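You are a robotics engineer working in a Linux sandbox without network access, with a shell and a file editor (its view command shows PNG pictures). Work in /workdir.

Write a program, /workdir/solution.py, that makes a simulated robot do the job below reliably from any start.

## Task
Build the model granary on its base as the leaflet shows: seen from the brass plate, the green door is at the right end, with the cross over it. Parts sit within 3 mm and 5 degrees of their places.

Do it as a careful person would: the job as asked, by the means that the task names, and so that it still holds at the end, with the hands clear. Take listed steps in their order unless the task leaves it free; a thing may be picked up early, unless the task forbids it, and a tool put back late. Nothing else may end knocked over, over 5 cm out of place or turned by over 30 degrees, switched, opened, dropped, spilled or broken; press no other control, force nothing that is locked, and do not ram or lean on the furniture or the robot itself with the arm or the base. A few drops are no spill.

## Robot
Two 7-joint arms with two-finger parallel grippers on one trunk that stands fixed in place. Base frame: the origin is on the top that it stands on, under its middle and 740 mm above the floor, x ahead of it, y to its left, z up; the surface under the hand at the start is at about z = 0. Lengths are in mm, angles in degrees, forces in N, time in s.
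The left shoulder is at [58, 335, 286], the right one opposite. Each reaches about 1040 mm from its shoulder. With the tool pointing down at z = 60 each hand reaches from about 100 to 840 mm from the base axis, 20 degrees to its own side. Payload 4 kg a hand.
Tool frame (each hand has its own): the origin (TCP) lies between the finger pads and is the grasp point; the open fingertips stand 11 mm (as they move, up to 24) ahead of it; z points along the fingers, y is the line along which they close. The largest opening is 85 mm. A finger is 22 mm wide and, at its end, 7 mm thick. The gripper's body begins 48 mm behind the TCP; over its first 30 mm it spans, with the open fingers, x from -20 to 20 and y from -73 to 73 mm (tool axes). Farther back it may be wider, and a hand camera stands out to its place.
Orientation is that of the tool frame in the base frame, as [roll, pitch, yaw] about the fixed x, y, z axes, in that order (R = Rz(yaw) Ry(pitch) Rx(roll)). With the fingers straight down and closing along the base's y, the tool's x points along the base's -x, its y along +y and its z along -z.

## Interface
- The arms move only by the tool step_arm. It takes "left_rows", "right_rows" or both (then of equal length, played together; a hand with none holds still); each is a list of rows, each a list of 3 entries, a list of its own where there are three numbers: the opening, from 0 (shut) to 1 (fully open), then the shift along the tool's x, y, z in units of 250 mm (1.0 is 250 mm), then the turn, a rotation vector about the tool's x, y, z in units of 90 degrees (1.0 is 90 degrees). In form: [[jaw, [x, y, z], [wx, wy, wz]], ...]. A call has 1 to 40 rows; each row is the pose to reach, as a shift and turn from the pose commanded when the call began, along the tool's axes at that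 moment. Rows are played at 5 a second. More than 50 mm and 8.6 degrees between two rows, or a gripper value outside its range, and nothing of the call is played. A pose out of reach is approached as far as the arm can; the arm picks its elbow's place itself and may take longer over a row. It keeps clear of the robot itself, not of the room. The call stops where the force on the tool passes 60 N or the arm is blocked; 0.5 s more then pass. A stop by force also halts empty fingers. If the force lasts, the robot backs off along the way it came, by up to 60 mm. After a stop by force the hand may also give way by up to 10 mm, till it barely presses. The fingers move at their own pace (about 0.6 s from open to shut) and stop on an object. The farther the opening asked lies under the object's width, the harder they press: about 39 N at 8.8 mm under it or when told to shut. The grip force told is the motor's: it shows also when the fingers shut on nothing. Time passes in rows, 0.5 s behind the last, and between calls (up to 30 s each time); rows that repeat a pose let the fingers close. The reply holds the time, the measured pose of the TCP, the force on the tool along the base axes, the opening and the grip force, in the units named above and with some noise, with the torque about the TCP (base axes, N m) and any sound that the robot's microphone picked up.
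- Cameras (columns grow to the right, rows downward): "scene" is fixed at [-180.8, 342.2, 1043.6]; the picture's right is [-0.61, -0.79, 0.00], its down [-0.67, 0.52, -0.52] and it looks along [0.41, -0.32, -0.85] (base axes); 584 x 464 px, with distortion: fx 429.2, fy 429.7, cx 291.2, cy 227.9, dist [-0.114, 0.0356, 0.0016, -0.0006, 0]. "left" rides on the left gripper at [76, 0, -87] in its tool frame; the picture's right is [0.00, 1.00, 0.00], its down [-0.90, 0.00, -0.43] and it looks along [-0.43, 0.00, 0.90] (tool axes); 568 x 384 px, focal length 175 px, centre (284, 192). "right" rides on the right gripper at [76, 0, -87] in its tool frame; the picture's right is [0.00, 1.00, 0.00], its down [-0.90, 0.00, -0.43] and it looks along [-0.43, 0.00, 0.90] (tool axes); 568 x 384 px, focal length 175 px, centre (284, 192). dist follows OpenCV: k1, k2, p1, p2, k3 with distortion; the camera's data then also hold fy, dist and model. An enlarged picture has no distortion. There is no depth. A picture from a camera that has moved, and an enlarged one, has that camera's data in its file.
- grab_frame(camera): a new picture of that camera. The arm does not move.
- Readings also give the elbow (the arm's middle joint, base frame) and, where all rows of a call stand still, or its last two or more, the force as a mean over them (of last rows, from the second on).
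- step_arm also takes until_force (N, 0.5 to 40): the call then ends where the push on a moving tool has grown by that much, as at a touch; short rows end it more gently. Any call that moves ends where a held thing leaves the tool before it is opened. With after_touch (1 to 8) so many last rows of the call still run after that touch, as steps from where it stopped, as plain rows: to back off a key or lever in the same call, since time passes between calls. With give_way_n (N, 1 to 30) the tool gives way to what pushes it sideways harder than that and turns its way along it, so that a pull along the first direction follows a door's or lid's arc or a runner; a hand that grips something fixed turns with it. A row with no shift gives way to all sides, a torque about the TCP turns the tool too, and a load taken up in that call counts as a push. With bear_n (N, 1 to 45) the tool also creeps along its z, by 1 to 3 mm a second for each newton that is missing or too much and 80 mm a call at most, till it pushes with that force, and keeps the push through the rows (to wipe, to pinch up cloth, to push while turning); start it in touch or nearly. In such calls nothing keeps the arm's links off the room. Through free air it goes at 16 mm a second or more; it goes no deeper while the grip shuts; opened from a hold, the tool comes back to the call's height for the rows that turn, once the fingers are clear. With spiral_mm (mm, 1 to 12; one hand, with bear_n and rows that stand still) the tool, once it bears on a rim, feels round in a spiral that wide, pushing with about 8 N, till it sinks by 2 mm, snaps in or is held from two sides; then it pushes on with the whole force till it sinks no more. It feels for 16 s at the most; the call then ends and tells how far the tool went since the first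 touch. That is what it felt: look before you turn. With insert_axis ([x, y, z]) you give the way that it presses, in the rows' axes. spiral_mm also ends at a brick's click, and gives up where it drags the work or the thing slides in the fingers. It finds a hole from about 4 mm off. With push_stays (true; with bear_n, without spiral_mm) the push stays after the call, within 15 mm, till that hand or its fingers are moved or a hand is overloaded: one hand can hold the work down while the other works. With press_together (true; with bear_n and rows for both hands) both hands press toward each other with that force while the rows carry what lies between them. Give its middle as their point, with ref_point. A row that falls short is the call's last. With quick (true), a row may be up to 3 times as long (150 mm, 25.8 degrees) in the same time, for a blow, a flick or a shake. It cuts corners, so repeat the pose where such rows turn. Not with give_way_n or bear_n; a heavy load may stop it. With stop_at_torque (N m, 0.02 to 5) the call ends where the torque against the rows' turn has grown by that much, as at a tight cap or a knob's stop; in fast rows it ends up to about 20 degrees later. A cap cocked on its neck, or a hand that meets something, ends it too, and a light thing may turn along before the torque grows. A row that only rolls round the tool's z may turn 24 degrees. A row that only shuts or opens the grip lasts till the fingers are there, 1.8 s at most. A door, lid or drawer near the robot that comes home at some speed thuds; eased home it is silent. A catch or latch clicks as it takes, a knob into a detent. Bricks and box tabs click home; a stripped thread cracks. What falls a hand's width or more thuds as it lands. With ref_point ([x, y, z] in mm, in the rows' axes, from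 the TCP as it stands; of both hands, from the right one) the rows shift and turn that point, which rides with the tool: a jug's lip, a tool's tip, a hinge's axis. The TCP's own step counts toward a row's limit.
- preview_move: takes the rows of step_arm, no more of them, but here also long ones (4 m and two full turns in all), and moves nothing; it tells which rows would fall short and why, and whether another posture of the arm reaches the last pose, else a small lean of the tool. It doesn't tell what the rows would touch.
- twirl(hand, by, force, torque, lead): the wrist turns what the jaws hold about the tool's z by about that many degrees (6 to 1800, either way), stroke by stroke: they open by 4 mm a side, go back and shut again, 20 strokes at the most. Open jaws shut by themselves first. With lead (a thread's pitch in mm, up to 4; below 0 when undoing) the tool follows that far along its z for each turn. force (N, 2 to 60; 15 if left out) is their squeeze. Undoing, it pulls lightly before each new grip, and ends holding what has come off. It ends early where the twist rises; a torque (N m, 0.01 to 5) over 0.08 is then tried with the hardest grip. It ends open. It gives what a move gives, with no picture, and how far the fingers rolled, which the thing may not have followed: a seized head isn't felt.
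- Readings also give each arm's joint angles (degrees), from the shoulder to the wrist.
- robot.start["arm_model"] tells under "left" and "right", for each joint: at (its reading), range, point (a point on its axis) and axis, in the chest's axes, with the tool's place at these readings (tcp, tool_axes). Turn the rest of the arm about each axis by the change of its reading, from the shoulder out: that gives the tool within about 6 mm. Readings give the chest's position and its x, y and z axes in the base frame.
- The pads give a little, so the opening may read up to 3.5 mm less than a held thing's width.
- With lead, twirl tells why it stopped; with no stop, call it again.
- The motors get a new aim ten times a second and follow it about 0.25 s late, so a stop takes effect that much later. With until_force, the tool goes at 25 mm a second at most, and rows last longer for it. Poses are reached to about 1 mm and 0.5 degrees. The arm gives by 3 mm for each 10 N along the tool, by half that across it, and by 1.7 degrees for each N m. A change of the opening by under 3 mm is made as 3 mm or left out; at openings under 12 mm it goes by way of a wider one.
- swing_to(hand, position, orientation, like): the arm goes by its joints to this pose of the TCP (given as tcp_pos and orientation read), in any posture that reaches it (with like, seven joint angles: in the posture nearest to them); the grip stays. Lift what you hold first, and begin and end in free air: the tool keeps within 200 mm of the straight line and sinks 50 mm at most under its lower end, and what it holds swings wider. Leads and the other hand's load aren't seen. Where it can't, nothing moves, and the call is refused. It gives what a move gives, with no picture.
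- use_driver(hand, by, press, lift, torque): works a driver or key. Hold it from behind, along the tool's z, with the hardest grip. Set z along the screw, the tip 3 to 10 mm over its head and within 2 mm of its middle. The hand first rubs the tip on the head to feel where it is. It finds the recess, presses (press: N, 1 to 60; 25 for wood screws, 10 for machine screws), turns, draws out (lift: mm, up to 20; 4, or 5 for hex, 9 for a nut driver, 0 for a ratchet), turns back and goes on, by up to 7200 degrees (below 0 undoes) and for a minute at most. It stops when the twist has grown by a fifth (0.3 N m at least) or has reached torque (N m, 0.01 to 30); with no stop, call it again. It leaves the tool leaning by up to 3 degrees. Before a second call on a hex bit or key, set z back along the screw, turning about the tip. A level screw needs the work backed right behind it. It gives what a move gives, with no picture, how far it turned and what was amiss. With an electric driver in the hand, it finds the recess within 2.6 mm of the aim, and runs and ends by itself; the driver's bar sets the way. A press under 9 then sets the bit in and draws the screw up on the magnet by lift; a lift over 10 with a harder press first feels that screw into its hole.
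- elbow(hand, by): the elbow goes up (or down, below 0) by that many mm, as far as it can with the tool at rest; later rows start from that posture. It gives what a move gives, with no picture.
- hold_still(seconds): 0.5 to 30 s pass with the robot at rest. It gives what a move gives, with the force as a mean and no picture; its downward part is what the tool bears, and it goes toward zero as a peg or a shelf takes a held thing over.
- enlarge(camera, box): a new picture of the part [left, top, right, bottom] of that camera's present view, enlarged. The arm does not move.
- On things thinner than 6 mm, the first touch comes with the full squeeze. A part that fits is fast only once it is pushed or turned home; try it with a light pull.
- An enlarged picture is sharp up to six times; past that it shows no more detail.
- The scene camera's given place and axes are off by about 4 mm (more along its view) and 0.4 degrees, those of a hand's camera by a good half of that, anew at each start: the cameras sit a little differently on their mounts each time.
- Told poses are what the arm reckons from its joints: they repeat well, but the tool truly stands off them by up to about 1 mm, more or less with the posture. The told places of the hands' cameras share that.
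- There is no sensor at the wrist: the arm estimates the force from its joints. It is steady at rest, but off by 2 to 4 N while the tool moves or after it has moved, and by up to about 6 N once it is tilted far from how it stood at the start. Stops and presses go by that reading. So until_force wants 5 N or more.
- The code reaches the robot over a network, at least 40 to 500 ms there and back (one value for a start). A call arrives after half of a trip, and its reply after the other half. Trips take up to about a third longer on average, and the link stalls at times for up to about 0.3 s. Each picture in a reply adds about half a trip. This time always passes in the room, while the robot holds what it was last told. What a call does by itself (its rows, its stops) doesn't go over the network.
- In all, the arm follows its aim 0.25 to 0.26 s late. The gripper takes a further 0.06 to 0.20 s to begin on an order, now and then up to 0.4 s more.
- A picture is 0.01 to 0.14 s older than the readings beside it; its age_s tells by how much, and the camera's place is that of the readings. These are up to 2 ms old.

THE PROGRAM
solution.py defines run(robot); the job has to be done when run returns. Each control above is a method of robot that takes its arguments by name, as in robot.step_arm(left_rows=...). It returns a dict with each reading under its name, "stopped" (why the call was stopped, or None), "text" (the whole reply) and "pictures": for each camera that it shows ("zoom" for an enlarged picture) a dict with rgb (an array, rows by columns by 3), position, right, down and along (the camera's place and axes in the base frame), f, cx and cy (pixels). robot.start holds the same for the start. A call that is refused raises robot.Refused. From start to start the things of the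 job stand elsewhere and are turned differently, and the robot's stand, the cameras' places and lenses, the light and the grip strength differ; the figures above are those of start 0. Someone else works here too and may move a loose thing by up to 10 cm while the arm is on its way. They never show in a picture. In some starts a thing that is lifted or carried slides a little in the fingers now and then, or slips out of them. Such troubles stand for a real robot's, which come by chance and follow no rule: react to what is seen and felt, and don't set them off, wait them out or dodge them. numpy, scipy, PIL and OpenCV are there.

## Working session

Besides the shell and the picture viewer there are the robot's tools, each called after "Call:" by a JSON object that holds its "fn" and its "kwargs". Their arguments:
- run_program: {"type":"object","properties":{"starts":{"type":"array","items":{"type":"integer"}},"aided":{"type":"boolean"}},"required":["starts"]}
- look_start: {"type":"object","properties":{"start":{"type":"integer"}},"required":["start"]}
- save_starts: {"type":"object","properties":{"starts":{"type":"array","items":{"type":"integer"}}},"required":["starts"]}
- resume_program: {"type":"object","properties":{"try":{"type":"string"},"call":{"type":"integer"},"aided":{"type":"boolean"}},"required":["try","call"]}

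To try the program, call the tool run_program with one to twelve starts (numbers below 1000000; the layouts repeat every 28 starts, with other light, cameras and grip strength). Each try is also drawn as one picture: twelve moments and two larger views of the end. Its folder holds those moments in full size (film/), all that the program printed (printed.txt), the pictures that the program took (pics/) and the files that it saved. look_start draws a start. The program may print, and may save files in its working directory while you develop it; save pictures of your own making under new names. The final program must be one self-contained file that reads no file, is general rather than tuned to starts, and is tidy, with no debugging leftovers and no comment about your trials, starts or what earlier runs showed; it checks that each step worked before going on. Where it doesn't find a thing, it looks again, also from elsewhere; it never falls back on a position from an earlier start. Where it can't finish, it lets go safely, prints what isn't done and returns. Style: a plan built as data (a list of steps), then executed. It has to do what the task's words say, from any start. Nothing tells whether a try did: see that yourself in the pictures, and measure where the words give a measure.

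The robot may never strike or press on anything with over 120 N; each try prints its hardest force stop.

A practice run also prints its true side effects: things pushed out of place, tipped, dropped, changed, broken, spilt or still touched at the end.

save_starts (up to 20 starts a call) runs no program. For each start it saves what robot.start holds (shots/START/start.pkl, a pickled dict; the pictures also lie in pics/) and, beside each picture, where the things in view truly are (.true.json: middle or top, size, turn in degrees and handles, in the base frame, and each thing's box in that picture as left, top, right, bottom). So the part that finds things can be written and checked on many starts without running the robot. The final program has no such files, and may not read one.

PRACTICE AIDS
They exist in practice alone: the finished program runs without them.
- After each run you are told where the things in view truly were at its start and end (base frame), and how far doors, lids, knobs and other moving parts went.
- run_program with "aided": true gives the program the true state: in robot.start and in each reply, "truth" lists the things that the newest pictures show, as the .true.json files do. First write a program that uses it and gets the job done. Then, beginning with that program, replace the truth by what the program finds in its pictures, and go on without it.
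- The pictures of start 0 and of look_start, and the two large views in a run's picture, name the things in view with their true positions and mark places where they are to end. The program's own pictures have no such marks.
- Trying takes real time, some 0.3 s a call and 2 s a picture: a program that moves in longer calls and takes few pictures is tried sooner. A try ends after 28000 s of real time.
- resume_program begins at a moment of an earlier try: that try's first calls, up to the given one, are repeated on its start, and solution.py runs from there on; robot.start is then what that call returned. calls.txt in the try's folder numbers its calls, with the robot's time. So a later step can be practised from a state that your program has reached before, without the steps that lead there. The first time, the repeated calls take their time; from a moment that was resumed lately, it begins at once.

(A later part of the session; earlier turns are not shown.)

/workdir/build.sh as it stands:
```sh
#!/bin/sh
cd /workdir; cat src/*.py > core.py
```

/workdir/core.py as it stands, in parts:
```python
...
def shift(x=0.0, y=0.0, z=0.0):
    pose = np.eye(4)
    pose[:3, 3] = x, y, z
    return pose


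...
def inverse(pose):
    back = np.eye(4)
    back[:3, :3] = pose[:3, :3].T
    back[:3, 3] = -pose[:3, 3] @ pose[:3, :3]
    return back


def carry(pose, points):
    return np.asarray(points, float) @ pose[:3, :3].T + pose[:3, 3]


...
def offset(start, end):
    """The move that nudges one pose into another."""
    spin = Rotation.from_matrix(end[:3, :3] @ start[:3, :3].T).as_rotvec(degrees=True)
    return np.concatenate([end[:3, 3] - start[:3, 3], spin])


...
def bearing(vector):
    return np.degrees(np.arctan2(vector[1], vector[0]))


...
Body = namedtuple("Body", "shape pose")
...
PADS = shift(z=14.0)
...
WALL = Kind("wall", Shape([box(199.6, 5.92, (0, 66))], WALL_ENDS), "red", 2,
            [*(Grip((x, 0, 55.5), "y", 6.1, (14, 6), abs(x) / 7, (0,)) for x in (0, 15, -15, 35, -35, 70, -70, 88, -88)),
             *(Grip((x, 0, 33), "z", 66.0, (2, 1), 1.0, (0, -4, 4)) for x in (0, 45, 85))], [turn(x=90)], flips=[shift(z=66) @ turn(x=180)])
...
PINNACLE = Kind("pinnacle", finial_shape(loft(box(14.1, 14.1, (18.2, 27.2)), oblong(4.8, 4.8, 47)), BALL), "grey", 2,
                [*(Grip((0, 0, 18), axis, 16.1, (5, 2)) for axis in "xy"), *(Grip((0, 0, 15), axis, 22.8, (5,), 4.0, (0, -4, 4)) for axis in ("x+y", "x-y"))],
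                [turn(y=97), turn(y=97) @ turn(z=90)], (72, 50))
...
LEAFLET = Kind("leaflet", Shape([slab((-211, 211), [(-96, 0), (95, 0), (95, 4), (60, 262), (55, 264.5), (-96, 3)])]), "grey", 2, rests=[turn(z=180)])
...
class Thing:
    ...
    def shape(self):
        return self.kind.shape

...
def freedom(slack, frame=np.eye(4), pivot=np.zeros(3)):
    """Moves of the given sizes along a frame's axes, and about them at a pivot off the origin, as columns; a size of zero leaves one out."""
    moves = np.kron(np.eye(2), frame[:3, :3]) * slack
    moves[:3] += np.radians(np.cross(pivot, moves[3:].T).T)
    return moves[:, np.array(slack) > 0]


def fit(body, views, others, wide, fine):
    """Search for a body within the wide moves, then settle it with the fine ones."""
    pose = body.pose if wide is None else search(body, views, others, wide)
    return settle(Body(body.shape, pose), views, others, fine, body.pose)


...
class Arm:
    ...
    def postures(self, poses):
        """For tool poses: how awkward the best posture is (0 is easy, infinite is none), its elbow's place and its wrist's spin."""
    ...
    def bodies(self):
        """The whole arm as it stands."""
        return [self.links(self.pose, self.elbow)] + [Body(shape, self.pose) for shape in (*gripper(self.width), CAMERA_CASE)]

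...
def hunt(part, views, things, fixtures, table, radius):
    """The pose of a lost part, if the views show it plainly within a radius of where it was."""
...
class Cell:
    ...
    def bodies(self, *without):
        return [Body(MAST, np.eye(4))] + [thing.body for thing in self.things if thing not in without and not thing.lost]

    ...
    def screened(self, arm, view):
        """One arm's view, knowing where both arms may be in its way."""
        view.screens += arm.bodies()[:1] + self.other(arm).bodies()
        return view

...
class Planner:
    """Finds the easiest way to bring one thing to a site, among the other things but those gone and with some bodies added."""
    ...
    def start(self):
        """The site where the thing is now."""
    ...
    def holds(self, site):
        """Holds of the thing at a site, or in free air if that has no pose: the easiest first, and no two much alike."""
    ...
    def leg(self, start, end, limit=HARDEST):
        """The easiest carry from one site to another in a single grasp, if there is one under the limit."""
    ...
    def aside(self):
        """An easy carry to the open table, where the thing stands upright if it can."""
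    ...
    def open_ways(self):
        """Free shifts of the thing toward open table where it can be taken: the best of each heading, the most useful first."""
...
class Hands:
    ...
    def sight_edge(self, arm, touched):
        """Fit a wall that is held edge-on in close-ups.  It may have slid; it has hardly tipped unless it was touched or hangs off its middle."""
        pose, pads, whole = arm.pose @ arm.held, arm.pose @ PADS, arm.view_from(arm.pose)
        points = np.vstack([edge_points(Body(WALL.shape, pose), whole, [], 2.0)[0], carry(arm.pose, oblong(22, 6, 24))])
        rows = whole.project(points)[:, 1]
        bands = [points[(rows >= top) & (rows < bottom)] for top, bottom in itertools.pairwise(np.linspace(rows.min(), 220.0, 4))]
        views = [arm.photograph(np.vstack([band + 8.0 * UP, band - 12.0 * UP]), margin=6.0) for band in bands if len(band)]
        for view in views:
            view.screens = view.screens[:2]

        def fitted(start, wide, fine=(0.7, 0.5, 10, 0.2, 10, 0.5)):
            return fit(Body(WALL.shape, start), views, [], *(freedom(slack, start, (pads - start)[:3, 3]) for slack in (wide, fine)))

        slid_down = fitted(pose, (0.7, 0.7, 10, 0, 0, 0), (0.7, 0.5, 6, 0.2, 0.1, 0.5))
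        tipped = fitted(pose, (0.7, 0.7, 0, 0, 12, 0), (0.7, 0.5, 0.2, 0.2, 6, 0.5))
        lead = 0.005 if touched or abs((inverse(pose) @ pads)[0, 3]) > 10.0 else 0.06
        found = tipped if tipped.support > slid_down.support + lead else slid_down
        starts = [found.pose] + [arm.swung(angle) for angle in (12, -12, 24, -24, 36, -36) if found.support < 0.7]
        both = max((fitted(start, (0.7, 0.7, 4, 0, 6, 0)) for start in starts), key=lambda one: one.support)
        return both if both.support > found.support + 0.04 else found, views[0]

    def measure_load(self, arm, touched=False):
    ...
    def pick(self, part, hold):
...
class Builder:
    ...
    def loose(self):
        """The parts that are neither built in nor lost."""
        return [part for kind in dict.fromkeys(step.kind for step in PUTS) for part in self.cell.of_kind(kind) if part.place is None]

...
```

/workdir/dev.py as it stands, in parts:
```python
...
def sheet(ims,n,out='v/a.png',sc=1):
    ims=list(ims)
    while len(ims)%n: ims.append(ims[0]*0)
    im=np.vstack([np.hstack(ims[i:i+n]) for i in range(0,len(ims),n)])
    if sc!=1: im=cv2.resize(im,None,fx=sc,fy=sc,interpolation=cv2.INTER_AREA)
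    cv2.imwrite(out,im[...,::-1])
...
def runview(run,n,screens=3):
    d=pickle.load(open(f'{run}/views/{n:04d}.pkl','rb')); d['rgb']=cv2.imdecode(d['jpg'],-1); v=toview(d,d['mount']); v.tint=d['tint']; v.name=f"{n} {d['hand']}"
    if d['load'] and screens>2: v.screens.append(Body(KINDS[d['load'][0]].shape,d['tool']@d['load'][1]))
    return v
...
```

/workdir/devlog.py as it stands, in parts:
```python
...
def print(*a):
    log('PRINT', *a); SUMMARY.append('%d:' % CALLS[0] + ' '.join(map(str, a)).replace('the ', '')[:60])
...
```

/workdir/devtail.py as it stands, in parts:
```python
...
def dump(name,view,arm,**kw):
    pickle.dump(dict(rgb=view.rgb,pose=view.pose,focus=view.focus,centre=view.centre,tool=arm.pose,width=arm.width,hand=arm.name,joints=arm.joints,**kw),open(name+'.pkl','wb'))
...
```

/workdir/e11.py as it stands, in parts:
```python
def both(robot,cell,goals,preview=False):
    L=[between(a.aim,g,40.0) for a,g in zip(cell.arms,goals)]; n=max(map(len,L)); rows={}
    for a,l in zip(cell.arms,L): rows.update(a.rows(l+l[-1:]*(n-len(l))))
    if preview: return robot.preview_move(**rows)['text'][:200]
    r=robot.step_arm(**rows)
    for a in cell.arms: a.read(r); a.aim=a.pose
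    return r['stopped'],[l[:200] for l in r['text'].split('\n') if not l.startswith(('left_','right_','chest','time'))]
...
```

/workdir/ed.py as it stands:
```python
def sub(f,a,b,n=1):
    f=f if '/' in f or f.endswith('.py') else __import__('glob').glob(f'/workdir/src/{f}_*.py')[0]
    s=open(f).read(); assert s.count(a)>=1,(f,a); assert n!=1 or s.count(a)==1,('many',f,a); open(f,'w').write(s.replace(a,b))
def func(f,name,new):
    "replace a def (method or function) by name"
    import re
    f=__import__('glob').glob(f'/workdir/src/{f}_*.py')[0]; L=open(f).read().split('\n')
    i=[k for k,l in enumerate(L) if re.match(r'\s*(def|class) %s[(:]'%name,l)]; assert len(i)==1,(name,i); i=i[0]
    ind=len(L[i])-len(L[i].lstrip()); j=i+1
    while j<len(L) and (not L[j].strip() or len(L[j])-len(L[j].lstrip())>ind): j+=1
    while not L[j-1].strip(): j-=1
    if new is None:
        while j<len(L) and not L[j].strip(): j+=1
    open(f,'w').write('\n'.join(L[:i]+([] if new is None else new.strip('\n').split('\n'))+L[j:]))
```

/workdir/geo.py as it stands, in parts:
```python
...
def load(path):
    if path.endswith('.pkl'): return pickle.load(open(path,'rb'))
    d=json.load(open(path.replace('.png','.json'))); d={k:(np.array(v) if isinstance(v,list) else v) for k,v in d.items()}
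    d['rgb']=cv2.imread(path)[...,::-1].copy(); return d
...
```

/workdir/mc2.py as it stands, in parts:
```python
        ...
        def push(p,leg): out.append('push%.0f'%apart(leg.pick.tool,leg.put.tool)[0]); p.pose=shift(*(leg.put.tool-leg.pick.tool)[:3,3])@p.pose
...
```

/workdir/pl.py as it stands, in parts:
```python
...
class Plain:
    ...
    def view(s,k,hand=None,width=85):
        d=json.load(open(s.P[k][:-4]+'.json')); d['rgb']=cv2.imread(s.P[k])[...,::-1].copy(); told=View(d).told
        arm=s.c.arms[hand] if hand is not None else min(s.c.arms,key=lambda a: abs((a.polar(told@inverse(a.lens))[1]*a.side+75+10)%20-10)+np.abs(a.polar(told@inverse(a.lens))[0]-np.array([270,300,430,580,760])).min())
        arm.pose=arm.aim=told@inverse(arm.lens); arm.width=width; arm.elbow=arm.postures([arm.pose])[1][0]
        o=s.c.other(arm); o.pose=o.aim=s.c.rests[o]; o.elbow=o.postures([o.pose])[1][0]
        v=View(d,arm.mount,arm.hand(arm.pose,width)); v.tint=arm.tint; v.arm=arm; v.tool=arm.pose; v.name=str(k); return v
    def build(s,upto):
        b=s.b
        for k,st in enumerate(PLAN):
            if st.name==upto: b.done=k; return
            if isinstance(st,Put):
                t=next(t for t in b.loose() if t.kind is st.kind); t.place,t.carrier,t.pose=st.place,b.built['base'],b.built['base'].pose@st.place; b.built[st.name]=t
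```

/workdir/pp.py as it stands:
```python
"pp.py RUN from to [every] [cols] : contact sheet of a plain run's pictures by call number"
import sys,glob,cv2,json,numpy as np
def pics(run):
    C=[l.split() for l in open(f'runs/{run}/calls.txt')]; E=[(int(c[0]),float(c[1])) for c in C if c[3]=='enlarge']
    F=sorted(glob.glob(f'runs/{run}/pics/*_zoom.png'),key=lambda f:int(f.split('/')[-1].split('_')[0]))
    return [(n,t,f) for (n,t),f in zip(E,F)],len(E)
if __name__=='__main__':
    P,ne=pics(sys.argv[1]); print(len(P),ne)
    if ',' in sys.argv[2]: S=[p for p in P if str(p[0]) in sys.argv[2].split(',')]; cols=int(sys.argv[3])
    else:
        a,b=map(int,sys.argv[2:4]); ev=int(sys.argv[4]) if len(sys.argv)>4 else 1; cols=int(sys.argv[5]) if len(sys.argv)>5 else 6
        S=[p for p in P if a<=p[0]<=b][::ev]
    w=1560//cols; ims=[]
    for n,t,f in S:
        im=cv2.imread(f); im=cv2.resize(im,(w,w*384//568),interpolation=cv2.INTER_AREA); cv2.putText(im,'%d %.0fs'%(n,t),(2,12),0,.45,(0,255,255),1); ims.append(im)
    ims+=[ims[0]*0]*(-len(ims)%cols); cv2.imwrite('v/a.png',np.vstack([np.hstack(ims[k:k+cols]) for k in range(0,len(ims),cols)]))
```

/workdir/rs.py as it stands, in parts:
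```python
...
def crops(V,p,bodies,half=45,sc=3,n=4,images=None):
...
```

```bash
cd /workdir && cat t77.py; cat rs.py; cat res.py; cat e10.py e15.py; cat inj.py | head -60; for r in 040 046 047 048 050; do ls runs/${r}_*/ | head -12 | tr '\n' ' '; echo; done
```

```text
"replay sight_edge along runs, carrying the new estimate on"
from dev import *
import sys,types
DZ=-1.5 if '-o' in sys.argv else 0
for g in [a for a in sys.argv[1:] if a[0]!='-']:
  for run in sorted(glob.glob('runs/'+g)):
    F=pickle.load(open(f'{run}/fits.pkl','rb')); held=None; last=None; out=[]
    for i,f in enumerate(F):
        if f['kind']=='wall' and f['who']!='fitted':
            if held is not None: out.append('\n      ')
            held=None
        if f['who']!='fitted' or f['views']==last: continue
        last=f['views']; d=pickle.load(open(f"{run}/views/{last[0]:04d}.pkl",'rb')); V=[runview(run,n,2) for n in last]
        if held is None: held=h0=inverse(d['before'])@f['prior']@shift(z=DZ); out.append('x%.0f'%inverse(held)[0,3])
        it=iter(V); P=d['before']; arm=types.SimpleNamespace(pose=P,held=held,photograph=lambda *a,**k:next(it),view_from=lambda p:V[0])
        r,_=Hands.sight_edge(None,arm); held=inverse(P)@r.pose
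        m=offset(np.eye(4),inverse(h0@shift(z=33))@held@shift(z=33))
        out.append('%d:%.1f,%.1f,%.1f°(%.2f|%.2f)'%(last[1],m[0],m[2],m[4],r.support,max(x['support'] for x in F[i:i+3])))
    print(run[5:],' '.join(out).rstrip())
"offline: restore a saved state with the fake robot"
import sys,glob,pickle
src=open('/workdir/core.py').read()+open('/workdir/devlog.py').read()
exec(compile(src,'core+devlog','exec'))
log=lambda *a: None
import fake
SAVE[0]=False
def state(run,which=-1):
    run=sorted(glob.glob('/workdir/runs/'+run))[-1]
    f=sorted(glob.glob(run+'/states/*.pkl'))[which] if isinstance(which,int) else sorted(glob.glob(run+'/states/*%s*.pkl'%which))[0]
    r=fake.Fake(0); st=pickle.load(open(run+'/start.pkl','rb')); r.state=dict(st)
    b=restore(r,st,pickle.load(open(f,'rb'))); r.cell=b.cell
    for a in b.cell.arms:
        r.state[a.name+'_tcp_pos']=a.pose[:3,3]; r.state[a.name+'_orientation']=Rotation.from_matrix(a.pose[:3,:3]).as_euler('xyz',degrees=True)
    return b
def views_of(run,b,lo,hi):
    run=sorted(glob.glob('/workdir/runs/'+run))[-1]; c=b.cell; W={a:[] for a in c.arms}
    old=[(a.pose,a.elbow,a.width) for a in c.arms]
    for f in sorted(glob.glob(run+'/views/*.pkl')):
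        if lo<=int(f[-8:-4])<=hi:
            d=pickle.load(open(f,'rb')); P=d['pose']; arm=[a for a in c.arms if a.name==d['hand']][0]
            v=View(dict(rgb=cv2.imdecode(d['jpg'],-1),right=P[:3,0],down=P[:3,1],along=P[:3,2],position=P[:3,3],f=d['focus'],cx=d['centre'][0]+.5,cy=d['centre'][1]+.5),arm.mount,[Body(s,d['tool']) for s in gripper(d['width'])])
            v.tint=arm.tint; v.extra=d; v.name='%d %s'%(d['n'],d['hand'])
            for a,(p,e,w) in zip(c.arms,d['arms']): a.pose,a.elbow,a.width=p,e,w
            W[arm].append(c.screened(arm,v))
    for a,(p,e,w) in zip(c.arms,old): a.pose,a.elbow,a.width=p,e,w
    return W
def crops(V,p,bodies,half=45,sc=3,n=4,images=None):
    import dev; ims=[]
    for k,v in enumerate(V):
        u=v.project(np.array(p,float))
        if v.shows(u,5):
            if images is not None: keep=v.rgb; v.rgb=(np.clip(images[k]@np.array([[0,1,0],[1,0,0],[1,1,0],[1,1,1.]]),0,1)*255).astype(np.uint8)
            im=cv2.copyMakeBorder(dev.draw(v,bodies,sc=sc),half*sc,half*sc,half*sc,half*sc,cv2.BORDER_CONSTANT); x,y=(u*sc).astype(int)
            if images is not None: v.rgb=keep
            im=im[y:y+2*half*sc,x:x+2*half*sc].copy(); cv2.putText(im,v.name,(3,14),0,.5,(255,0,255),1); ims.append(im)
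    return ims
print=__import__('builtins').print
"res.py RUN CALL tail.py : solution.py that goes on from a saved state (for resume_program)"
import sys,glob,pickle,zlib,base64,cv2
run='/workdir/runs/'+sys.argv[1]; st=pickle.load(open(run+'/start.pkl','rb')); st.pop('truth',None)
for p in st['pictures'].values(): p['rgb']=cv2.imencode('.jpg',p['rgb'])[1]
S=pickle.load(open(sorted(glob.glob(run+'/states/%04d_*'%int(sys.argv[2])))[0],'rb'))
blob=base64.b64encode(zlib.compress(pickle.dumps((st,S))))
open('/workdir/solution.py','w').write(open('/workdir/core.py').read()+open('/workdir/devlog.py').read()+'''
def resumed(robot):
    st,S=pickle.loads(zlib.decompress(base64.b64decode(%r)))
    for p in st['pictures'].values(): p['rgb']=cv2.imdecode(p['rgb'],-1)
    pickle.dump(st,open('start.pkl','wb'))
    return restore(Spy(robot),st,S)
'''%blob+''.join(open(f).read() for f in sys.argv[3:]))
_run = run
def run(robot):
    robot=Spy(robot); pickle.dump(robot.start,open('start.pkl','wb')); B=[]
    wrap_method(Builder,'survey',lambda b,s: B.append(b),lambda b,r,s: log('missing',[t.kind.name for t in b.cell.things if t.lost],[offset(np.eye(4),a.mount) for a in b.cell.arms]))
    try: _run(robot)
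    except Exception: print('CRASH'); log(traceback.format_exc())
    keep(B[0],'end'); _print('built',len(B[0].built)-1,'t %.0f'%NOW[0],' | '.join(dict.fromkeys(s.replace('slipped out of fingers','slip') for s in SUMMARY))[-600:])
def run(robot):
    "go on with the work from the saved state, for a few steps"
    global PLAN
    b=resumed(robot); PLAN=PLAN[:b.done+STEPS]
    try: b.work()
    except Trouble as e: print('STOP',e)
    except Exception: print('CRASH'); log(traceback.format_exc())
    keep(b,'end'); _print('built',len(b.built)-1,'t %.0f'%NOW[0],' | '.join(SUMMARY)[-600:])
STEPS=1

# ---- dev only: forced drops
import random, hashlib
CHANCE = dict(pillar=.1, capstone=.12, floor=.4, wall=.4, roof=.4, cross=.5, pinnacle=.5, **{'door gable': .4, 'plain gable': .4})
class Dropper:
    def __init__(s, r):
        s.r, s.start, s.Refused, s.left = r, r.start, r.Refused, {}
        s.dice = random.Random(hashlib.md5(r.start['pictures']['scene']['rgb'][::50, ::50].tobytes()).hexdigest()); s.done = set()
        def picked(h, r_, part, hold):
            s.left[hold.arm.name] = None
            if id(part) not in s.done and s.dice.random() < CHANCE[part.kind.name]: s.left[hold.arm.name] = s.dice.uniform(5, 420)
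            s.done.add(id(part))
        wrap_method(Hands, 'pick', None, picked)
    def __getattr__(s, n): return getattr(s.r, n)
    def step_arm(s, **k):
        for arm in ARMS:
            rows = k.get(arm.name + '_rows')
            if rows and arm.load and s.left.get(arm.name) and len(k) == 1:
                way = np.cumsum(np.linalg.norm(np.diff([[0, 0, 0]] + [r[1] for r in rows], axis=0), axis=1)) * 250
                if way[-1] < s.left[arm.name]: s.left[arm.name] -= way[-1]; continue
                n = int(np.searchsorted(way, s.left[arm.name])); s.left[arm.name] = None; wide = min(1, (arm.width + 7) / 85)
                rows = rows[:n + 2]; log('   FORCED DROP')
                s.r.step_arm(**{arm.name + '_rows': rows[:n] + [[wide, *r[1:]] for r in rows[n:] + rows[-1:]]}); CALLS[0] += 1
                rep = s.r.step_arm(**{arm.name + '_rows': [[rows[0][0], [0, 0, 0], [0, 0, 0]]]})
                if rep[arm.name + '_gripper_width'] < arm.width - 3: rep['stopped'] = 'the held thing left the tool'
                else: rep['stopped'] = 'caught again'
                return rep
        return s.r.step_arm(**k)
_plain = run
def run(robot): _plain(Dropper(robot))
calls.txt film film.png fits.pkl log.txt pics printed.txt replies.txt solution.py start.pkl states truth.pkl 
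calls.txt film film.png fits.pkl log.txt pics printed.txt replies.txt solution.py start.pkl states truth.pkl 
runs/047_start84/: calls.txt film film.png fits.pkl log.txt pics printed.txt replies.txt solution.py start.pkl states 
runs/048_start85/: calls.txt film film.png fits.pkl log.txt pics printed.txt replies.txt solution.py start.pkl states 
runs/050_start100/: calls.txt film film.png fits.pkl log.txt pics printed.txt replies.txt solution.py start.pkl states 
```

```bash
cd /workdir && ls runs/047_start84 runs/050_start100 | tr '\n' ' '; grep -n "def runview" -A12 dev.py; cat > t113.py <<'E'
from dev import *
import sys
for g in sys.argv[1:]:
  for run in sorted(glob.glob('runs/'+g)):
    if not os.path.exists(f'{run}/fits.pkl'): continue
    F=pickle.load(open(f'{run}/fits.pkl','rb')); last=None; out=[]
    for i,f in enumerate(F):
        if f['who']!='fitted' or f['views']==last: continue
        last=f['views']; d=pickle.load(open(f"{run}/views/{last[0]:04d}.pkl",'rb')); views=[runview(run,n,2) for n in last]
        own=[x for x in F[i:i+12] if x['views']==last]; best=max(own,key=lambda x:x['support'])
        pose=f['prior']; pads=d['before']@PADS
        def fitted(start, wide, fine): return fit(Body(WALL.shape, start), views, [], *(freedom(slack, start, (pads - start)[:3, 3]) for slack in (wide, fine)))
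        s=fitted(pose,(14,0.7,14,0,0,0),(6,0.5,6,0.2,0.1,0.5)); s=fitted(s.pose,(3,0.3,4,0,0,0),(6,0.5,6,0.2,0.1,0.5))
        m=offset(np.eye(4),inverse(own[0]['pose'])@s.pose)
        out.append('%.2f/%.2f%+.2f(%.1f,%.1f)%s'%(own[0]['support'],best['support'],s.support-best['support'],m[0],m[2],'*'*int(s.support>best['support']+0.04)))
    print(run[5:],' '.join(out),flush=True)
E
export OMP_NUM_THREADS=1; (python3 t113.py '047*' '050*' > /tmp/a.txt &) ; python3 t113.py '048*' > /tmp/b.txt; sleep 20; cat /tmp/a.txt /tmp/b.txt
```

```text
runs/047_start84: calls.txt film film.png fits.pkl log.txt pics printed.txt replies.txt solution.py start.pkl states truth.pkl views  runs/050_start100: calls.txt film film.png fits.pkl log.txt pics printed.txt replies.txt solution.py start.pkl states truth.pkl views 108:def runview(run,n,screens=3):
109-    d=pickle.load(open(f'{run}/views/{n:04d}.pkl','rb')); d['rgb']=cv2.imdecode(d['jpg'],-1); v=toview(d,d['mount']); v.tint=d['tint']; v.name=f"{n} {d['hand']}"
110-    if d['load'] and screens>2: v.screens.append(Body(KINDS[d['load'][0]].shape,d['tool']@d['load'][1]))
111-    return v
112-def showfits(run,ids,cols=3,gain=1.3,prior=False,sc=1):
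113-    F=pickle.load(open(f'{run}/fits.pkl','rb')); ims=[]
114-    for i in ids:
115-        f=F[i]
116-        for n,k in zip(f['views'],f['screens']):
117-            v=runview(run,n,k); v.name=f"#{i} {v.name} {f['kind']} su {f['support']:.2f}"
118-            ims.append(draw(v,[Body(KINDS[f['kind']].shape,f['prior' if prior else 'pose'])],others=[Body(KINDS[a].shape,b) for a,b in f['others']],gain=gain))
119-    sheet(ims,min(cols,len(ims)),sc=sc)
047_start84 0.51/0.91-0.05(-2.5,-0.1) 0.92/0.92-0.00(-0.0,-0.1) 0.90/0.90-0.01(-0.0,-0.0) 0.51/0.88+0.00(-1.4,-0.0) 0.84/0.85-0.14(-1.7,-5.6) 0.87/0.88-0.00(-0.1,-0.2) 0.91/0.91+0.00(-0.0,-0.0) 0.90/0.90-0.00(-0.0,-0.0)
047_start85 
047_start86 0.92/0.92-0.05(-1.4,-4.7) 0.74/0.88+0.00(-0.2,-0.1) 0.90/0.91-0.01(-0.0,-0.1) 0.84/0.87-0.03(-0.0,-0.2) 0.88/0.88+0.00(0.0,0.1) 0.84/0.84-0.02(-0.1,-0.3)
047_start87 
047_start88 
047_start89 
047_start90 0.88/0.88-0.00(-0.1,-0.2) 0.83/0.84+0.00(0.0,0.1) 0.87/0.87-0.00(-0.0,-0.1) 0.91/0.91+0.00(-0.0,-0.1) 0.91/0.91-0.00(-0.0,-0.1) 0.52/0.83+0.02(1.1,-3.7) 0.88/0.89-0.00(-0.0,-0.1) 0.87/0.87-0.00(0.0,0.0)
047_start91 0.93/0.93-0.01(-0.0,0.0) 0.89/0.89+0.00(0.0,0.0) 0.92/0.94-0.01(-0.0,-0.0) 0.88/0.89-0.01(0.0,0.0) 0.88/0.88+0.01(0.0,0.1) 0.91/0.92-0.00(-0.0,-0.1)
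050_start100 0.83/0.83-0.00(0.0,0.0) 0.92/0.93-0.00(-0.0,-0.0) 0.85/0.85+0.00(-0.0,-0.1) 0.84/0.84-0.01(-0.0,-0.0) 0.90/0.90+0.00(-0.0,-0.0) 0.89/0.89-0.01(0.2,1.0)
050_start76 0.84/0.86-0.03(0.4,-1.5) 0.91/0.92-0.02(1.0,-3.8) 0.90/0.90-0.05(1.2,-4.4) 0.90/0.91-0.00(-0.0,0.0) 0.82/0.86-0.00(-0.9,3.1) 0.86/0.90-0.09(1.5,-6.4) 0.70/0.70-0.01(1.4,-4.9)
050_start77 
050_start95 0.91/0.91+0.00(0.0,-0.0) 0.93/0.93+0.00(0.0,0.0) 0.93/0.93-0.00(0.0,-0.0) 0.88/0.88-0.00(-0.0,-0.0) 0.89/0.89-0.00(0.0,0.0) 0.88/0.88-0.00(-0.0,-0.0)
050_start96 0.94/0.94-0.00(-0.0,-0.1) 0.91/0.92-0.01(-0.4,3.5) 0.95/0.95-0.00(-0.0,0.0) 0.94/0.94-0.00(-0.0,-0.0) 0.92/0.92-0.01(0.2,-2.7) 0.80/0.85-0.01(0.1,-1.1) 0.89/0.89-0.01(0.2,-2.3)
050_start97 
050_start98 0.87/0.88+0.00(-0.0,-0.0) 0.88/0.88-0.00(0.0,0.0) 0.84/0.84-0.00(-0.0,-0.0) 0.87/0.87-0.00(-0.0,-0.1) 0.91/0.92-0.01(-0.0,0.0) 0.90/0.90-0.00(0.0,0.0)
050_start99 0.92/0.92-0.00(0.0,0.0) 0.92/0.92+0.00(0.0,0.1) 0.93/0.93-0.00(-0.0,-0.0) 0.89/0.90-0.00(0.0,0.1) 0.91/0.91-0.00(-0.0,-0.1) 0.83/0.83-0.00(-0.0,-0.0) 0.85/0.85-0.00(0.0,0.0) 0.85/0.86-0.00(-0.0,-0.0)
048_start85 0.88/0.88+0.01(0.0,-0.0) 0.94/0.94-0.00(0.0,-0.0) 0.94/0.94-0.00(0.0,-0.0) 0.93/0.93+0.00(-0.0,-0.1) 0.93/0.93-0.00(0.0,0.0) 0.92/0.92-0.02(-1.2,-4.2) 0.85/0.91-0.04(-0.2,-0.6) 0.91/0.91-0.01(0.0,0.0) 0.89/0.89+0.00(0.0,0.0)
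048_start87 0.88/0.88-0.00(-0.0,-0.1) 0.85/0.86-0.01(-0.0,-0.0) 0.87/0.87-0.00(0.0,0.1) 0.77/0.80-0.03(0.0,0.1) 0.89/0.89-0.00(-0.1,-0.2) 0.91/0.91-0.00(-0.0,-0.1) 0.85/0.85+0.00(-0.0,-0.1) 0.87/0.87-0.00(0.0,0.0)
048_start88 0.88/0.88+0.00(-0.0,-0.1) 0.62/0.67+0.13(-4.9,-14.9)* 0.64/0.72+0.14(-3.4,-7.9)* 0.73/0.76+0.03(-2.8,-4.8) 0.52/0.73-0.06(7.5,15.1) 0.85/0.86-0.04(0.3,1.7) 0.87/0.88-0.03(0.2,1.2) 0.12/0.43-0.22(4.5,18.0) 0.73/0.73-0.00(-0.0,0.0) 0.93/0.94-0.00(-0.0,0.0) 0.91/0.91-0.00(0.0,-0.1) 0.92/0.92-0.00(0.0,-0.0) 0.89/0.89-0.00(0.0,0.0) 0.90/0.90-0.08(-1.0,-3.5) 0.88/0.88-0.00(-0.0,-0.1)
048_start89 0.82/0.83+0.01(0.2,0.8) 0.34/0.93-0.00(0.5,-9.5) 0.92/0.92-0.00(0.0,0.0) 0.91/0.91-0.00(0.0,0.0) 0.87/0.87-0.00(0.0,0.1) 0.84/0.84-0.00(0.0,-0.0) 0.78/0.78-0.00(0.0,0.1)
048_start92 0.94/0.94-0.00(0.0,0.0) 0.91/0.92-0.01(-0.0,-0.0) 0.89/0.89+0.00(0.0,0.1) 0.92/0.92+0.00(-0.0,-0.1) 0.88/0.88-0.00(0.0,0.0) 0.88/0.88-0.00(-0.0,-0.0)
048_start93 0.88/0.88-0.02(-0.1,-0.3) 0.92/0.92+0.00(-0.0,-0.2) 0.93/0.93-0.00(0.0,0.0) 0.90/0.90-0.06(-1.0,-3.6) 0.85/0.86-0.01(0.0,0.1) 0.87/0.88-0.01(-0.1,-0.2) 0.88/0.91-0.04(-0.1,-0.2) 0.78/0.80-0.00(1.1,1.8) 0.89/0.89-0.01(-0.1,-0.1) 0.88/0.88-0.00(-0.3,-0.4) 0.75/0.76+0.05(-4.9,-6.9)* 0.90/0.90-0.00(-0.0,-0.2) 0.85/0.86-0.03(-0.2,-2.3) 0.84/0.86-0.00(0.1,1.0) 0.82/0.84-0.02(0.0,-0.0) 0.84/0.86+0.00(0.1,1.0) 0.87/0.87+0.00(-0.0,-0.0) 0.87/0.89+0.03(-0.5,5.6) 0.86/0.86-0.02(-0.4,4.0) 0.87/0.87-0.01(-0.4,4.0)
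048_start94 0.92/0.92-0.00(0.0,0.1) 0.89/0.89+0.00(0.0,0.0) 0.93/0.93-0.00(-0.0,-0.0) 0.92/0.92-0.06(-3.5,-0.1) 0.90/0.91+0.00(-0.0,-0.0) 0.88/0.88-0.00(0.0,0.2) 0.91/0.91-0.00(-0.1,-0.2)
048_start95 
048_start96 0.89/0.90-0.00(-0.0,-0.1) 0.91/0.92-0.08(-1.1,-3.7) 0.93/0.93+0.00(0.0,0.0) 0.93/0.93-0.09(-1.2,-4.0)
048_start97 
```

```bash
cd /workdir && export OMP_NUM_THREADS=1 && cat > /tmp/e.py <<'E'
from ed import *
sub('k','''        both = max((fitted(start, (0.7, 0.7, 4, 0, 6, 0)) for start in starts), key=lambda one: one.support)
        return both if both.support > found.support + 0.04 else found, views[0]
''','''        others = [fitted(start, (0.7, 0.7, 4, 0, 6, 0)) for start in starts]
        for far in (14, 3.5):
            others.append(fitted(pose, (far, 0.5, far, 0, 0, 0), (6, 0.5, 6, 0.2, 0.1, 0.5)))
            pose = others[-1].pose
        return max(found, *others, key=lambda one: one.support + 0.04 * (one is found)), views[0]
''')
E
PYTHONPATH=. python3 /tmp/e.py && sh build.sh; cat runs/054_start114/printed.txt | head -30; python3 pp.py 054_start114 955 1330 4 7
```

```text
pillar 5: the pillar slipped out of the fingers
pillar 6: the pillar does not sit in the fingers as it should
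pillar 6: the pillar is not where it was
capstone 5: the capstone slipped out of the fingers
pinnacle: the pinnacle slipped out of the fingers
pinnacle: the pinnacle is nowhere to be seen
pinnacle: the pinnacle has not been found
front wall: the pinnacle cannot be moved from where it seems to be
front wall: the pinnacle cannot be moved from where it seems to be
front wall: the pinnacle cannot be moved from where it seems to be
front wall: the pinnacle cannot be moved from where it seems to be
front wall: the pinnacle cannot be moved from where it seems to be
front wall: the pinnacle cannot be moved from where it seems to be
front wall: the pinnacle cannot be moved from where it seems to be
front wall: the pinnacle cannot be moved from where it seems to be
front wall: the pinnacle cannot be moved from where it seems to be
front wall: the pinnacle cannot be moved from where it seems to be
front wall: the pinnacle cannot be moved from where it seems to be
front wall: the pinnacle cannot be moved from where it seems to be
front wall: the pinnacle cannot be moved from where it seems to be
front wall: the pinnacle cannot be moved from where it seems to be
Stopped: no way is left for front wall.  Not done: front wall, back wall, centring the floor, roof, cross, pinnacle, centring the roof.
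428 428
```

View /workdir/v/a.png

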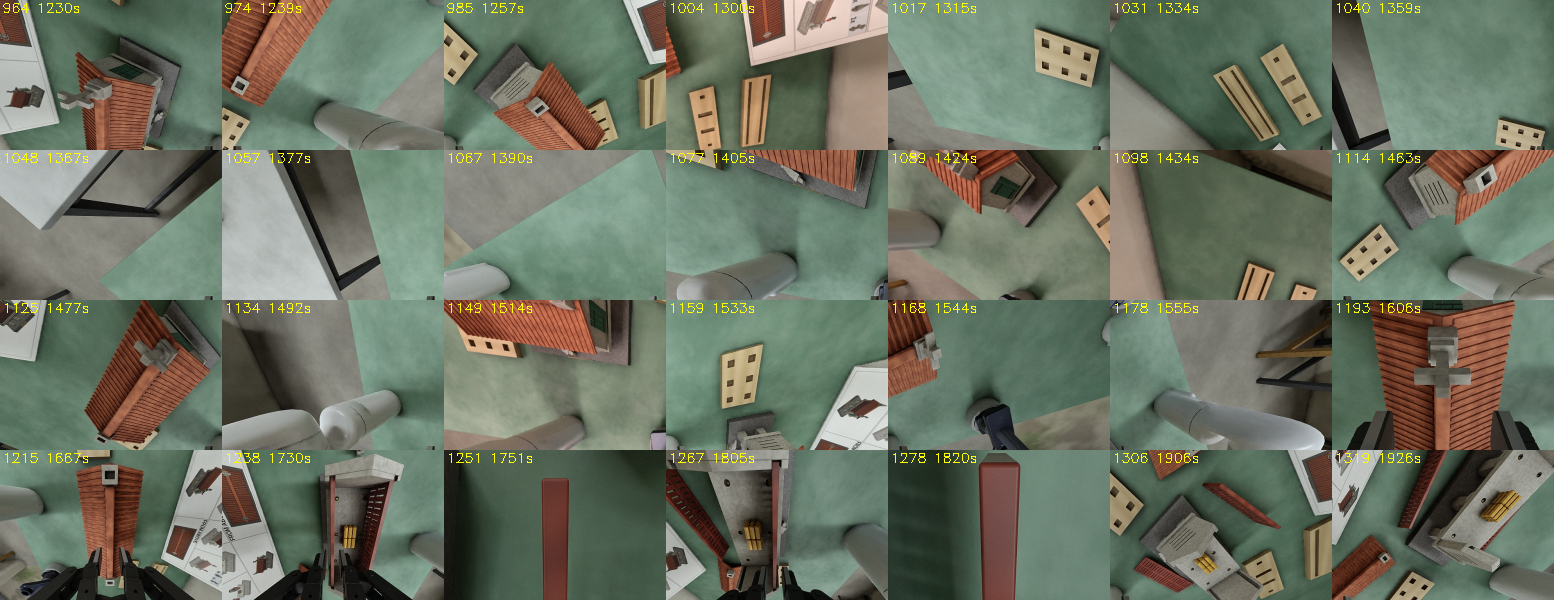

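```bash
cd /workdir && export OMP_NUM_THREADS=1 && cat > t114.py <<'E'
from pl import *
import time
p=Plain('054_start114'); c=p.c; b=p.b; p.build('front wall')
for t in b.loose(): t.lost=True
pin=[t for t in c.things if t.kind is PINNACLE][0]
base=b.built['base']; print('base',base.pose[:3,3],bearing(base.pose[:,0]), [a.shoulder for a in c.arms])
V=[c.screened(v.arm,v) for v in (p.view(k) for k in p.P if 1300<=k<=1345)]
print([v.name for v in V])
pin.pose=base.pose@shift(-20,-60,30)
pose=hunt(pin,V,[t for t in c.things if not t.lost and t.kind is not LEAFLET],c.bodies(*[t for t in c.things if t.kind is not LEAFLET]),c.top,110)
print(inverse(base.pose)@pose); pickle.dump(pose,open('/tmp/pin114.pkl','wb'))
import rs
ims=rs.crops(V,carry(pose,PINNACLE.shape.centre),[Body(PINNACLE.shape,pose)],half=60,sc=3)
sheet(ims[:8],4)
E
python3 t114.py
```

```text
base [335.52 199.41   0.  ] -102.19367489447018 [array([ 59.8, 329.9, 285.7]), array([  59.8, -330.1,  285.7])]
['1305', '1306', '1310', '1314', '1315', '1319', '1322', '1326', '1330', '1333', '1337', '1343']
[[  0.04   0.41   0.91 -81.52]
 [  0.42   0.82  -0.39 -45.69]
 [ -0.91   0.4   -0.13  35.27]
 [  0.     0.     0.     1.  ]]
```

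View /workdir/v/a.png

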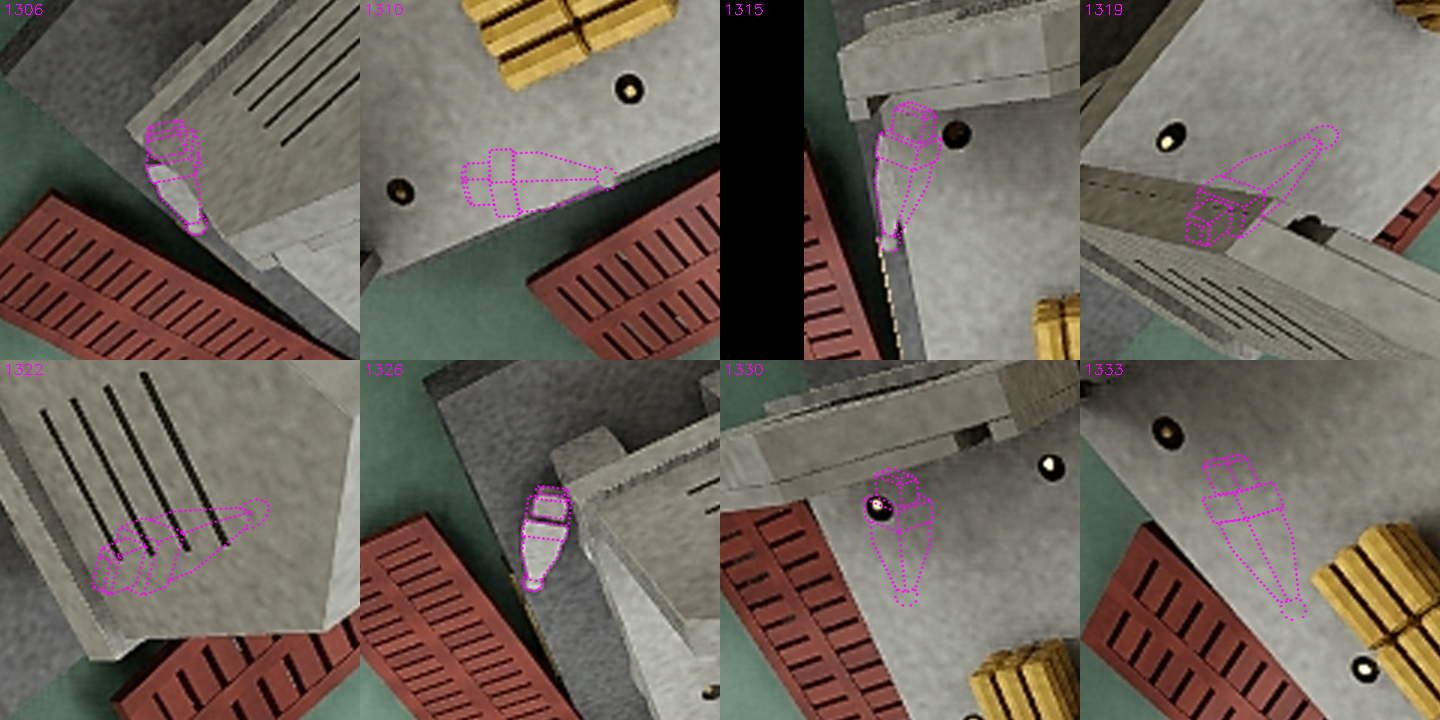

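```bash
cd /workdir && export OMP_NUM_THREADS=1 && cat > t115.py <<'E'
from pl import *
import time,sys
for upto in sys.argv[1:]:
    p=Plain('054_start114'); c=p.c; b=p.b; p.build(upto)
    for a in c.arms: a.pose=a.aim=c.rests[a]; a.elbow=a.postures([a.pose])[1][0]
    for t in b.loose(): t.lost=True
    pin=[t for t in c.things if t.kind is PINNACLE][0]; pin.pose=pickle.load(open('/tmp/pin114.pkl','rb')); pin.lost=False; pin.carrier=None
    t0=time.time(); P=Planner(c,pin); H=P.holds(P.start); print(upto,'rise',P.start.rise,'holds',[(h.arm.name,round(h.cost,1)) for h in H][:5],'aside',bool(P.aside()))
    B=b.built['base'].pose[:3,:3]
    print('  ways',[(w@B)[:2].round() for w in P.open_ways()]); leg=P.push(); print('  push',leg and (leg.cost,leg.pick.arm.name,leg.pick.tool[:3,2]@B),'%.0fs'%(time.time()-t0),flush=True)
E
(python3 t115.py pinnacle roof 'front wall' > /tmp/a.txt &) ; python3 t115.py 'plain gable' 'door gable' floor 'capstone 1'; sleep 15; cat /tmp/a.txt; cat mc.py; cat mc2.py
```

```text
plain gable rise 0.0 holds [] aside False
  ways [array([ 120., -120.]), array([  65., -113.]), array([-177., -177.]), array([ -65., -113.]), array([  0., -90.]), array([  34., -126.]), array([-23., -87.]), array([ 182., -105.]), array([-217., -125.]), array([241., -65.]), array([250.,   0.]), array([-87., -23.]), array([-90.,  -0.])]
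  push (np.float64(11.012299423557476), 'right', array([ 0.  ,  0.26, -0.97])) 68s
door gable rise 0.0 holds [] aside False
  ways [array([ 120., -120.]), array([  65., -113.]), array([-177., -177.]), array([ -65., -113.]), array([  0., -90.]), array([  34., -126.]), array([-23., -87.]), array([ 182., -105.]), array([-217., -125.]), array([241., -65.]), array([250.,   0.]), array([-87., -23.]), array([-90.,  -0.])]
  push (np.float64(11.012299423557476), 'right', array([ 0.  ,  0.26, -0.97])) 63s
floor rise 0.0 holds [] aside False
  ways [array([ 120., -120.]), array([  65., -113.]), array([-177., -177.]), array([ -65., -113.]), array([  0., -90.]), array([  34., -126.]), array([-23., -87.]), array([ 182., -105.]), array([-217., -125.]), array([241., -65.]), array([250.,   0.]), array([-87., -23.]), array([-90.,  -0.])]
  push (np.float64(11.012299423557476), 'right', array([ 0.  ,  0.26, -0.97])) 53s
capstone 1 rise 0.0 holds [] aside False
  ways [array([ 120., -120.]), array([  65., -113.]), array([-177., -177.]), array([ -65., -113.]), array([  0., -90.]), array([  34., -126.]), array([-23., -87.]), array([ 182., -105.]), array([-217., -125.]), array([241., -65.]), array([250.,   0.]), array([-87., -23.]), array([-90.,  -0.])]
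  push (np.float64(11.144876059187816), 'left', array([ 0.18, -0.18, -0.97])) 36s
pinnacle rise 0.0 holds [] aside False
  ways [array([ 120., -120.]), array([  65., -113.]), array([-177., -177.]), array([ -65., -113.]), array([  0., -90.]), array([  34., -126.]), array([-23., -87.]), array([ 182., -105.]), array([-217., -125.]), array([241., -65.]), array([250.,   0.]), array([-87., -23.]), array([-90.,  -0.])]
  push None 94s
roof rise 0.0 holds [] aside False
  ways [array([ 120., -120.]), array([  65., -113.]), array([-177., -177.]), array([ -65., -113.]), array([  0., -90.]), array([  34., -126.]), array([-23., -87.]), array([ 182., -105.]), array([-217., -125.]), array([241., -65.]), array([250.,   0.]), array([-87., -23.]), array([-90.,  -0.])]
  push None 80s
"mc.py SEED : random landings, does the planner find a move?"
from rs import *
import time,os
seed=int(sys.argv[1]); dice=np.random.default_rng(seed)
names=sys.argv[2].split(',') if len(sys.argv)>2 else ['pillar_5','capstone_4','floor','door_gable','plain_gable','back_wall','roof','cross','pinnacle']
for run in sorted(glob.glob('/workdir/runs/041_*')):
    run=os.path.basename(run)
    for name in names:
        fs=sorted(glob.glob(f'/workdir/runs/{run}/states/????_{name}.pkl'))
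        if not fs: continue
        b=state(run,os.path.basename(fs[0])[:-4]); c=b.cell; step=PLAN[b.done]; site=b.site(step)
        part=min((p for p in b.loose() if p.kind is step.kind),key=lambda p:apart(p.pose,site.pose)[0])
        others=c.bodies(part)+[Body(a.column,np.eye(4)) for a in c.arms]
        k=dice.integers(len(part.kind.rests)) if dice.random()<.3 or len(part.kind.rests)==1 else dice.integers(1,len(part.kind.rests))
        while True:
            p=(part.pose[:3,3]+(site.pose[:3,3]-part.pose[:3,3])*dice.random()+dice.normal(size=3)*55)*[1,1,0]
            pose=shift(*p)@turn(z=dice.uniform(0,360))@part.kind.rests[k]; skin=carry(pose,part.shape.skin(3.0))
            if clearance(skin,others,5.)>0 and c.on_table(skin).all(): break
        part.pose,part.carrier=pose,None; t=time.time(); pl=Planner(c,part)
        leg=pl.way(site); what='none'
        if leg: what='hand' if leg.taker else 'straight' if leg.put.site is site else 'table'
        elif pl.aside(): what='ASIDE'
        elif pl.push(): what='PUSH'
        else: what='NONE holds %d'%len(pl.holds(pl.start))
        print(run,name,k,what,'%.0fs'%(time.time()-t),p.round(),(inverse(b.built['base'].pose)@pose)[:2,3].round(),'gap %.0f'%clearance(skin,others,99.),flush=True)
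        if what[0].isupper(): pickle.dump((run,os.path.basename(fs[0])[:-4],c.things.index(part),pose),open(f'/workdir/v/mc_{seed}_{run}_{name}.pkl','wb'))
"failing landings again, following pushes and neighbours as if they went to plan"
from rs import *
import time
for f in sorted(glob.glob('/workdir/v/mc_'+sys.argv[1]+'.pkl')):
    run,st,k,pose=pickle.load(open(f,'rb')); b=state(run,st); c=b.cell; step=PLAN[b.done]; site=b.site(step); part=c.things[k]
    part.pose,part.carrier=pose,None; out=[]; t=time.time()
    for _ in range(4):
        pl=Planner(c,part)
        if pl.way(site): out.append('ok'); break
        if leg:=pl.aside(): out.append('aside'); part.pose=leg.put.site.pose; continue
        def push(p,leg): out.append('push%.0f'%apart(leg.pick.tool,leg.put.tool)[0]); p.pose=shift(*(leg.put.tool-leg.pick.tool)[:3,3])@p.pose
        b.hands.push=push
        try: b.clear_way(part)
        except Trouble: out.append('STUCK ways %d near %s'%(len(pl.open_ways()),[(o.kind.name,round(g)) for o in c.things if o is not part and (g:=clearance(carry(part.pose,part.shape.skin(5.)),[o.body],99.))<70])); break
        for o in c.things:
            if o.unwanted:
                o.unwanted=False; leg=Planner(c,o).aside(); out.append('move '+o.kind.name+('' if leg else ' FAIL'))
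                if leg: o.pose=leg.put.site.pose; o.carrier=None
    print(f[14:-4],out,'%.0fs'%(time.time()-t),flush=True)
```

```bash
cd /workdir && cat /tmp/a.txt | tail -3; for r in runs/0{34,35,40,41,49,54}_*; do t=$(cat $r/printed.txt | sed 's/the //g; s/slipped out of fingers/slip/g' | uniq | tr '\n' '|' | cut -c1-230); echo "${r#runs/} $t"; done | grep -v "start[0-9]* The granary is built.|$" | grep -v "built 20 t [0-9]* *|$"
```

```text
front wall rise 0.0 holds [] aside False
  ways [array([ 120., -120.]), array([  65., -113.]), array([-177., -177.]), array([ -65., -113.]), array([  0., -90.]), array([  34., -126.]), array([-23., -87.]), array([ 182., -105.]), array([-217., -125.]), array([241., -65.]), array([250.,   0.]), array([-87., -23.]), array([-90.,  -0.])]
  push None 77s
034_start1 built 11 t 2126 t should | 1094:back wall: right arm finds no way to [ 258. -470.   93.] | 1118:back wall: wall is not where it was | 1163:back wall: door gable is not where it was | 1190:back wall: door gable is not where it was 
035_start44 built 20 t 1014 438:capstone 5: capstone is not where it was | 859:The granary is built.|
035_start45 built 20 t 1058 840:The granary is built.|
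035_start46 built 20 t 882 772:The granary is built.|
035_start47 built 17 t 1593 293:capstone 1: capstone slip | 431:capstone 3: capstone slip | 549:capstone 5: capstone slip | 620:capstone 6: capstone slip | 866:roof: roof is not clear for fingers | 919:roof: roof does not go in | 932:roof: ro
035_start48 built 20 t 924 774:The granary is built.|
035_start49 built 20 t 951 805:The granary is built.|
035_start50 built 15 t 1206 125:pillar 2: pillar does not sit in fingers as it should | 271:pillar 6: pillar slip | 519:capstone 6: capstone slip | 749:front wall: wall does not go in | 763:front wall: wall does not go in | 776:front wall: wa
035_start51 built 20 t 1204 157:pillar 3: pillar does not sit in fingers as it should | 293:pillar 6: pillar slip | 455:capstone 4: capstone is not where it was | 904:pinnacle: pinnacle does not go in | 922:pinnacle: pinnacle does not go in |
035_start52 built 9 t 776 287:pillar 6: pillar is not where it was | 359:capstone 1: capstone is not where it was | 512:capstone 4: capstone does not sit in fingers as it should | 514:capstone 4: capstone slip | 556:capstone 4: capstone canno
035_start53 built 20 t 1285 614:front wall: wall does not go in | 634:front wall: wall does not go in | 653:front wall: wall does not go in | 671:front wall: wall does not go in | 869:The granary is built.|
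035_start54 built 18 t 1648 221:pillar 5: pillar does not sit in fingers as it should | 223:pillar 5: pillar slip | 307:pillar 5: right arm finds no way to [ 40. 137.  68.] | 328:pillar 5: pillar does not sit in fingers as it should | 573:cap
035_start55 built 20 t 1124 915:The granary is built.|
040_start80 built 7 t 867 |
041_start63 built 20 t 1396 894:The granary is built.|
041_start64 built 20 t 1194 615:door gable: door gable does not go in | 882:The granary is built.|
041_start65 built 20 t 960 307:capstone 1: capstone is not where it was | 855:The granary is built.|
041_start66 built 20 t 1119 737:roof: roof slip | 874:The granary is built.|
041_start67 built 20 t 1188 855:The granary is built.|
041_start68 built 19 t 1103 802:pinnacle: pinnacle slip | 880:pinnacle: pinnacle cannot be moved | 880:Stopped: no way is left for pinnacle.  Not done: pinnacle, c|
041_start69 built 20 t 1264 892:The granary is built.|
041_start70 built 20 t 1203 252:pillar 6: right arm finds no way to [ 392. -260.   98.] | 463:capstone 6: capstone is not where it was | 867:The granary is built.|
041_start71 built 20 t 1142 500:capstone 6: capstone is not where it was | 895:The granary is built.|
041_start72 built 17 t 950 367:capstone 3: capstone is not where it was | 794:roof: roof slip | 820:roof: roof cannot be moved | 820:Stopped: no way is left for roof.  Not done: roof, cross, pi|
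041_start73 built 20 t 1480 189:pillar 4: pillar does not sit in fingers as it should | 191:pillar 4: pillar slip | 313:pillar 6: pillar slip | 515:capstone 4: capstone slip | 949:cross: cross slip | 1063:The granary is built.|
041_start74 built 20 t 1160 852:The granary is built.|
049_start102 capstone 5: capstone is not where it was|The granary is built.|
049_start105 capstone 3: capstone slip|roof: roof slip|The granary is built.|
049_start108 pillar 3: pillar slip|capstone 1: capstone slip|pinnacle: pinnacle does not go in|The granary is built.|
054_start114 pillar 5: pillar slip|pillar 6: pillar does not sit in fingers as it should|pillar 6: pillar is not where it was|capstone 5: capstone slip|pinnacle: pinnacle slip|pinnacle: pinnacle is nowhere to be seen|pinnacle: pinnacle has not
054_start118 pillar 1: pillar slip|pillar 6: pillar slip|pillar 6: pillar is not where it was|back wall: wall slip|back wall: wall has turned in fingers|back wall: door gable is not where it was|pillar 3: pillar is not clear for fingers|pillar
054_start119 pillar 2: pillar slip|capstone 2: capstone is not where it was|capstone 4: capstone slip|The granary is built.|
054_start124 capstone 5: capstone slip|The granary is built.|
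```

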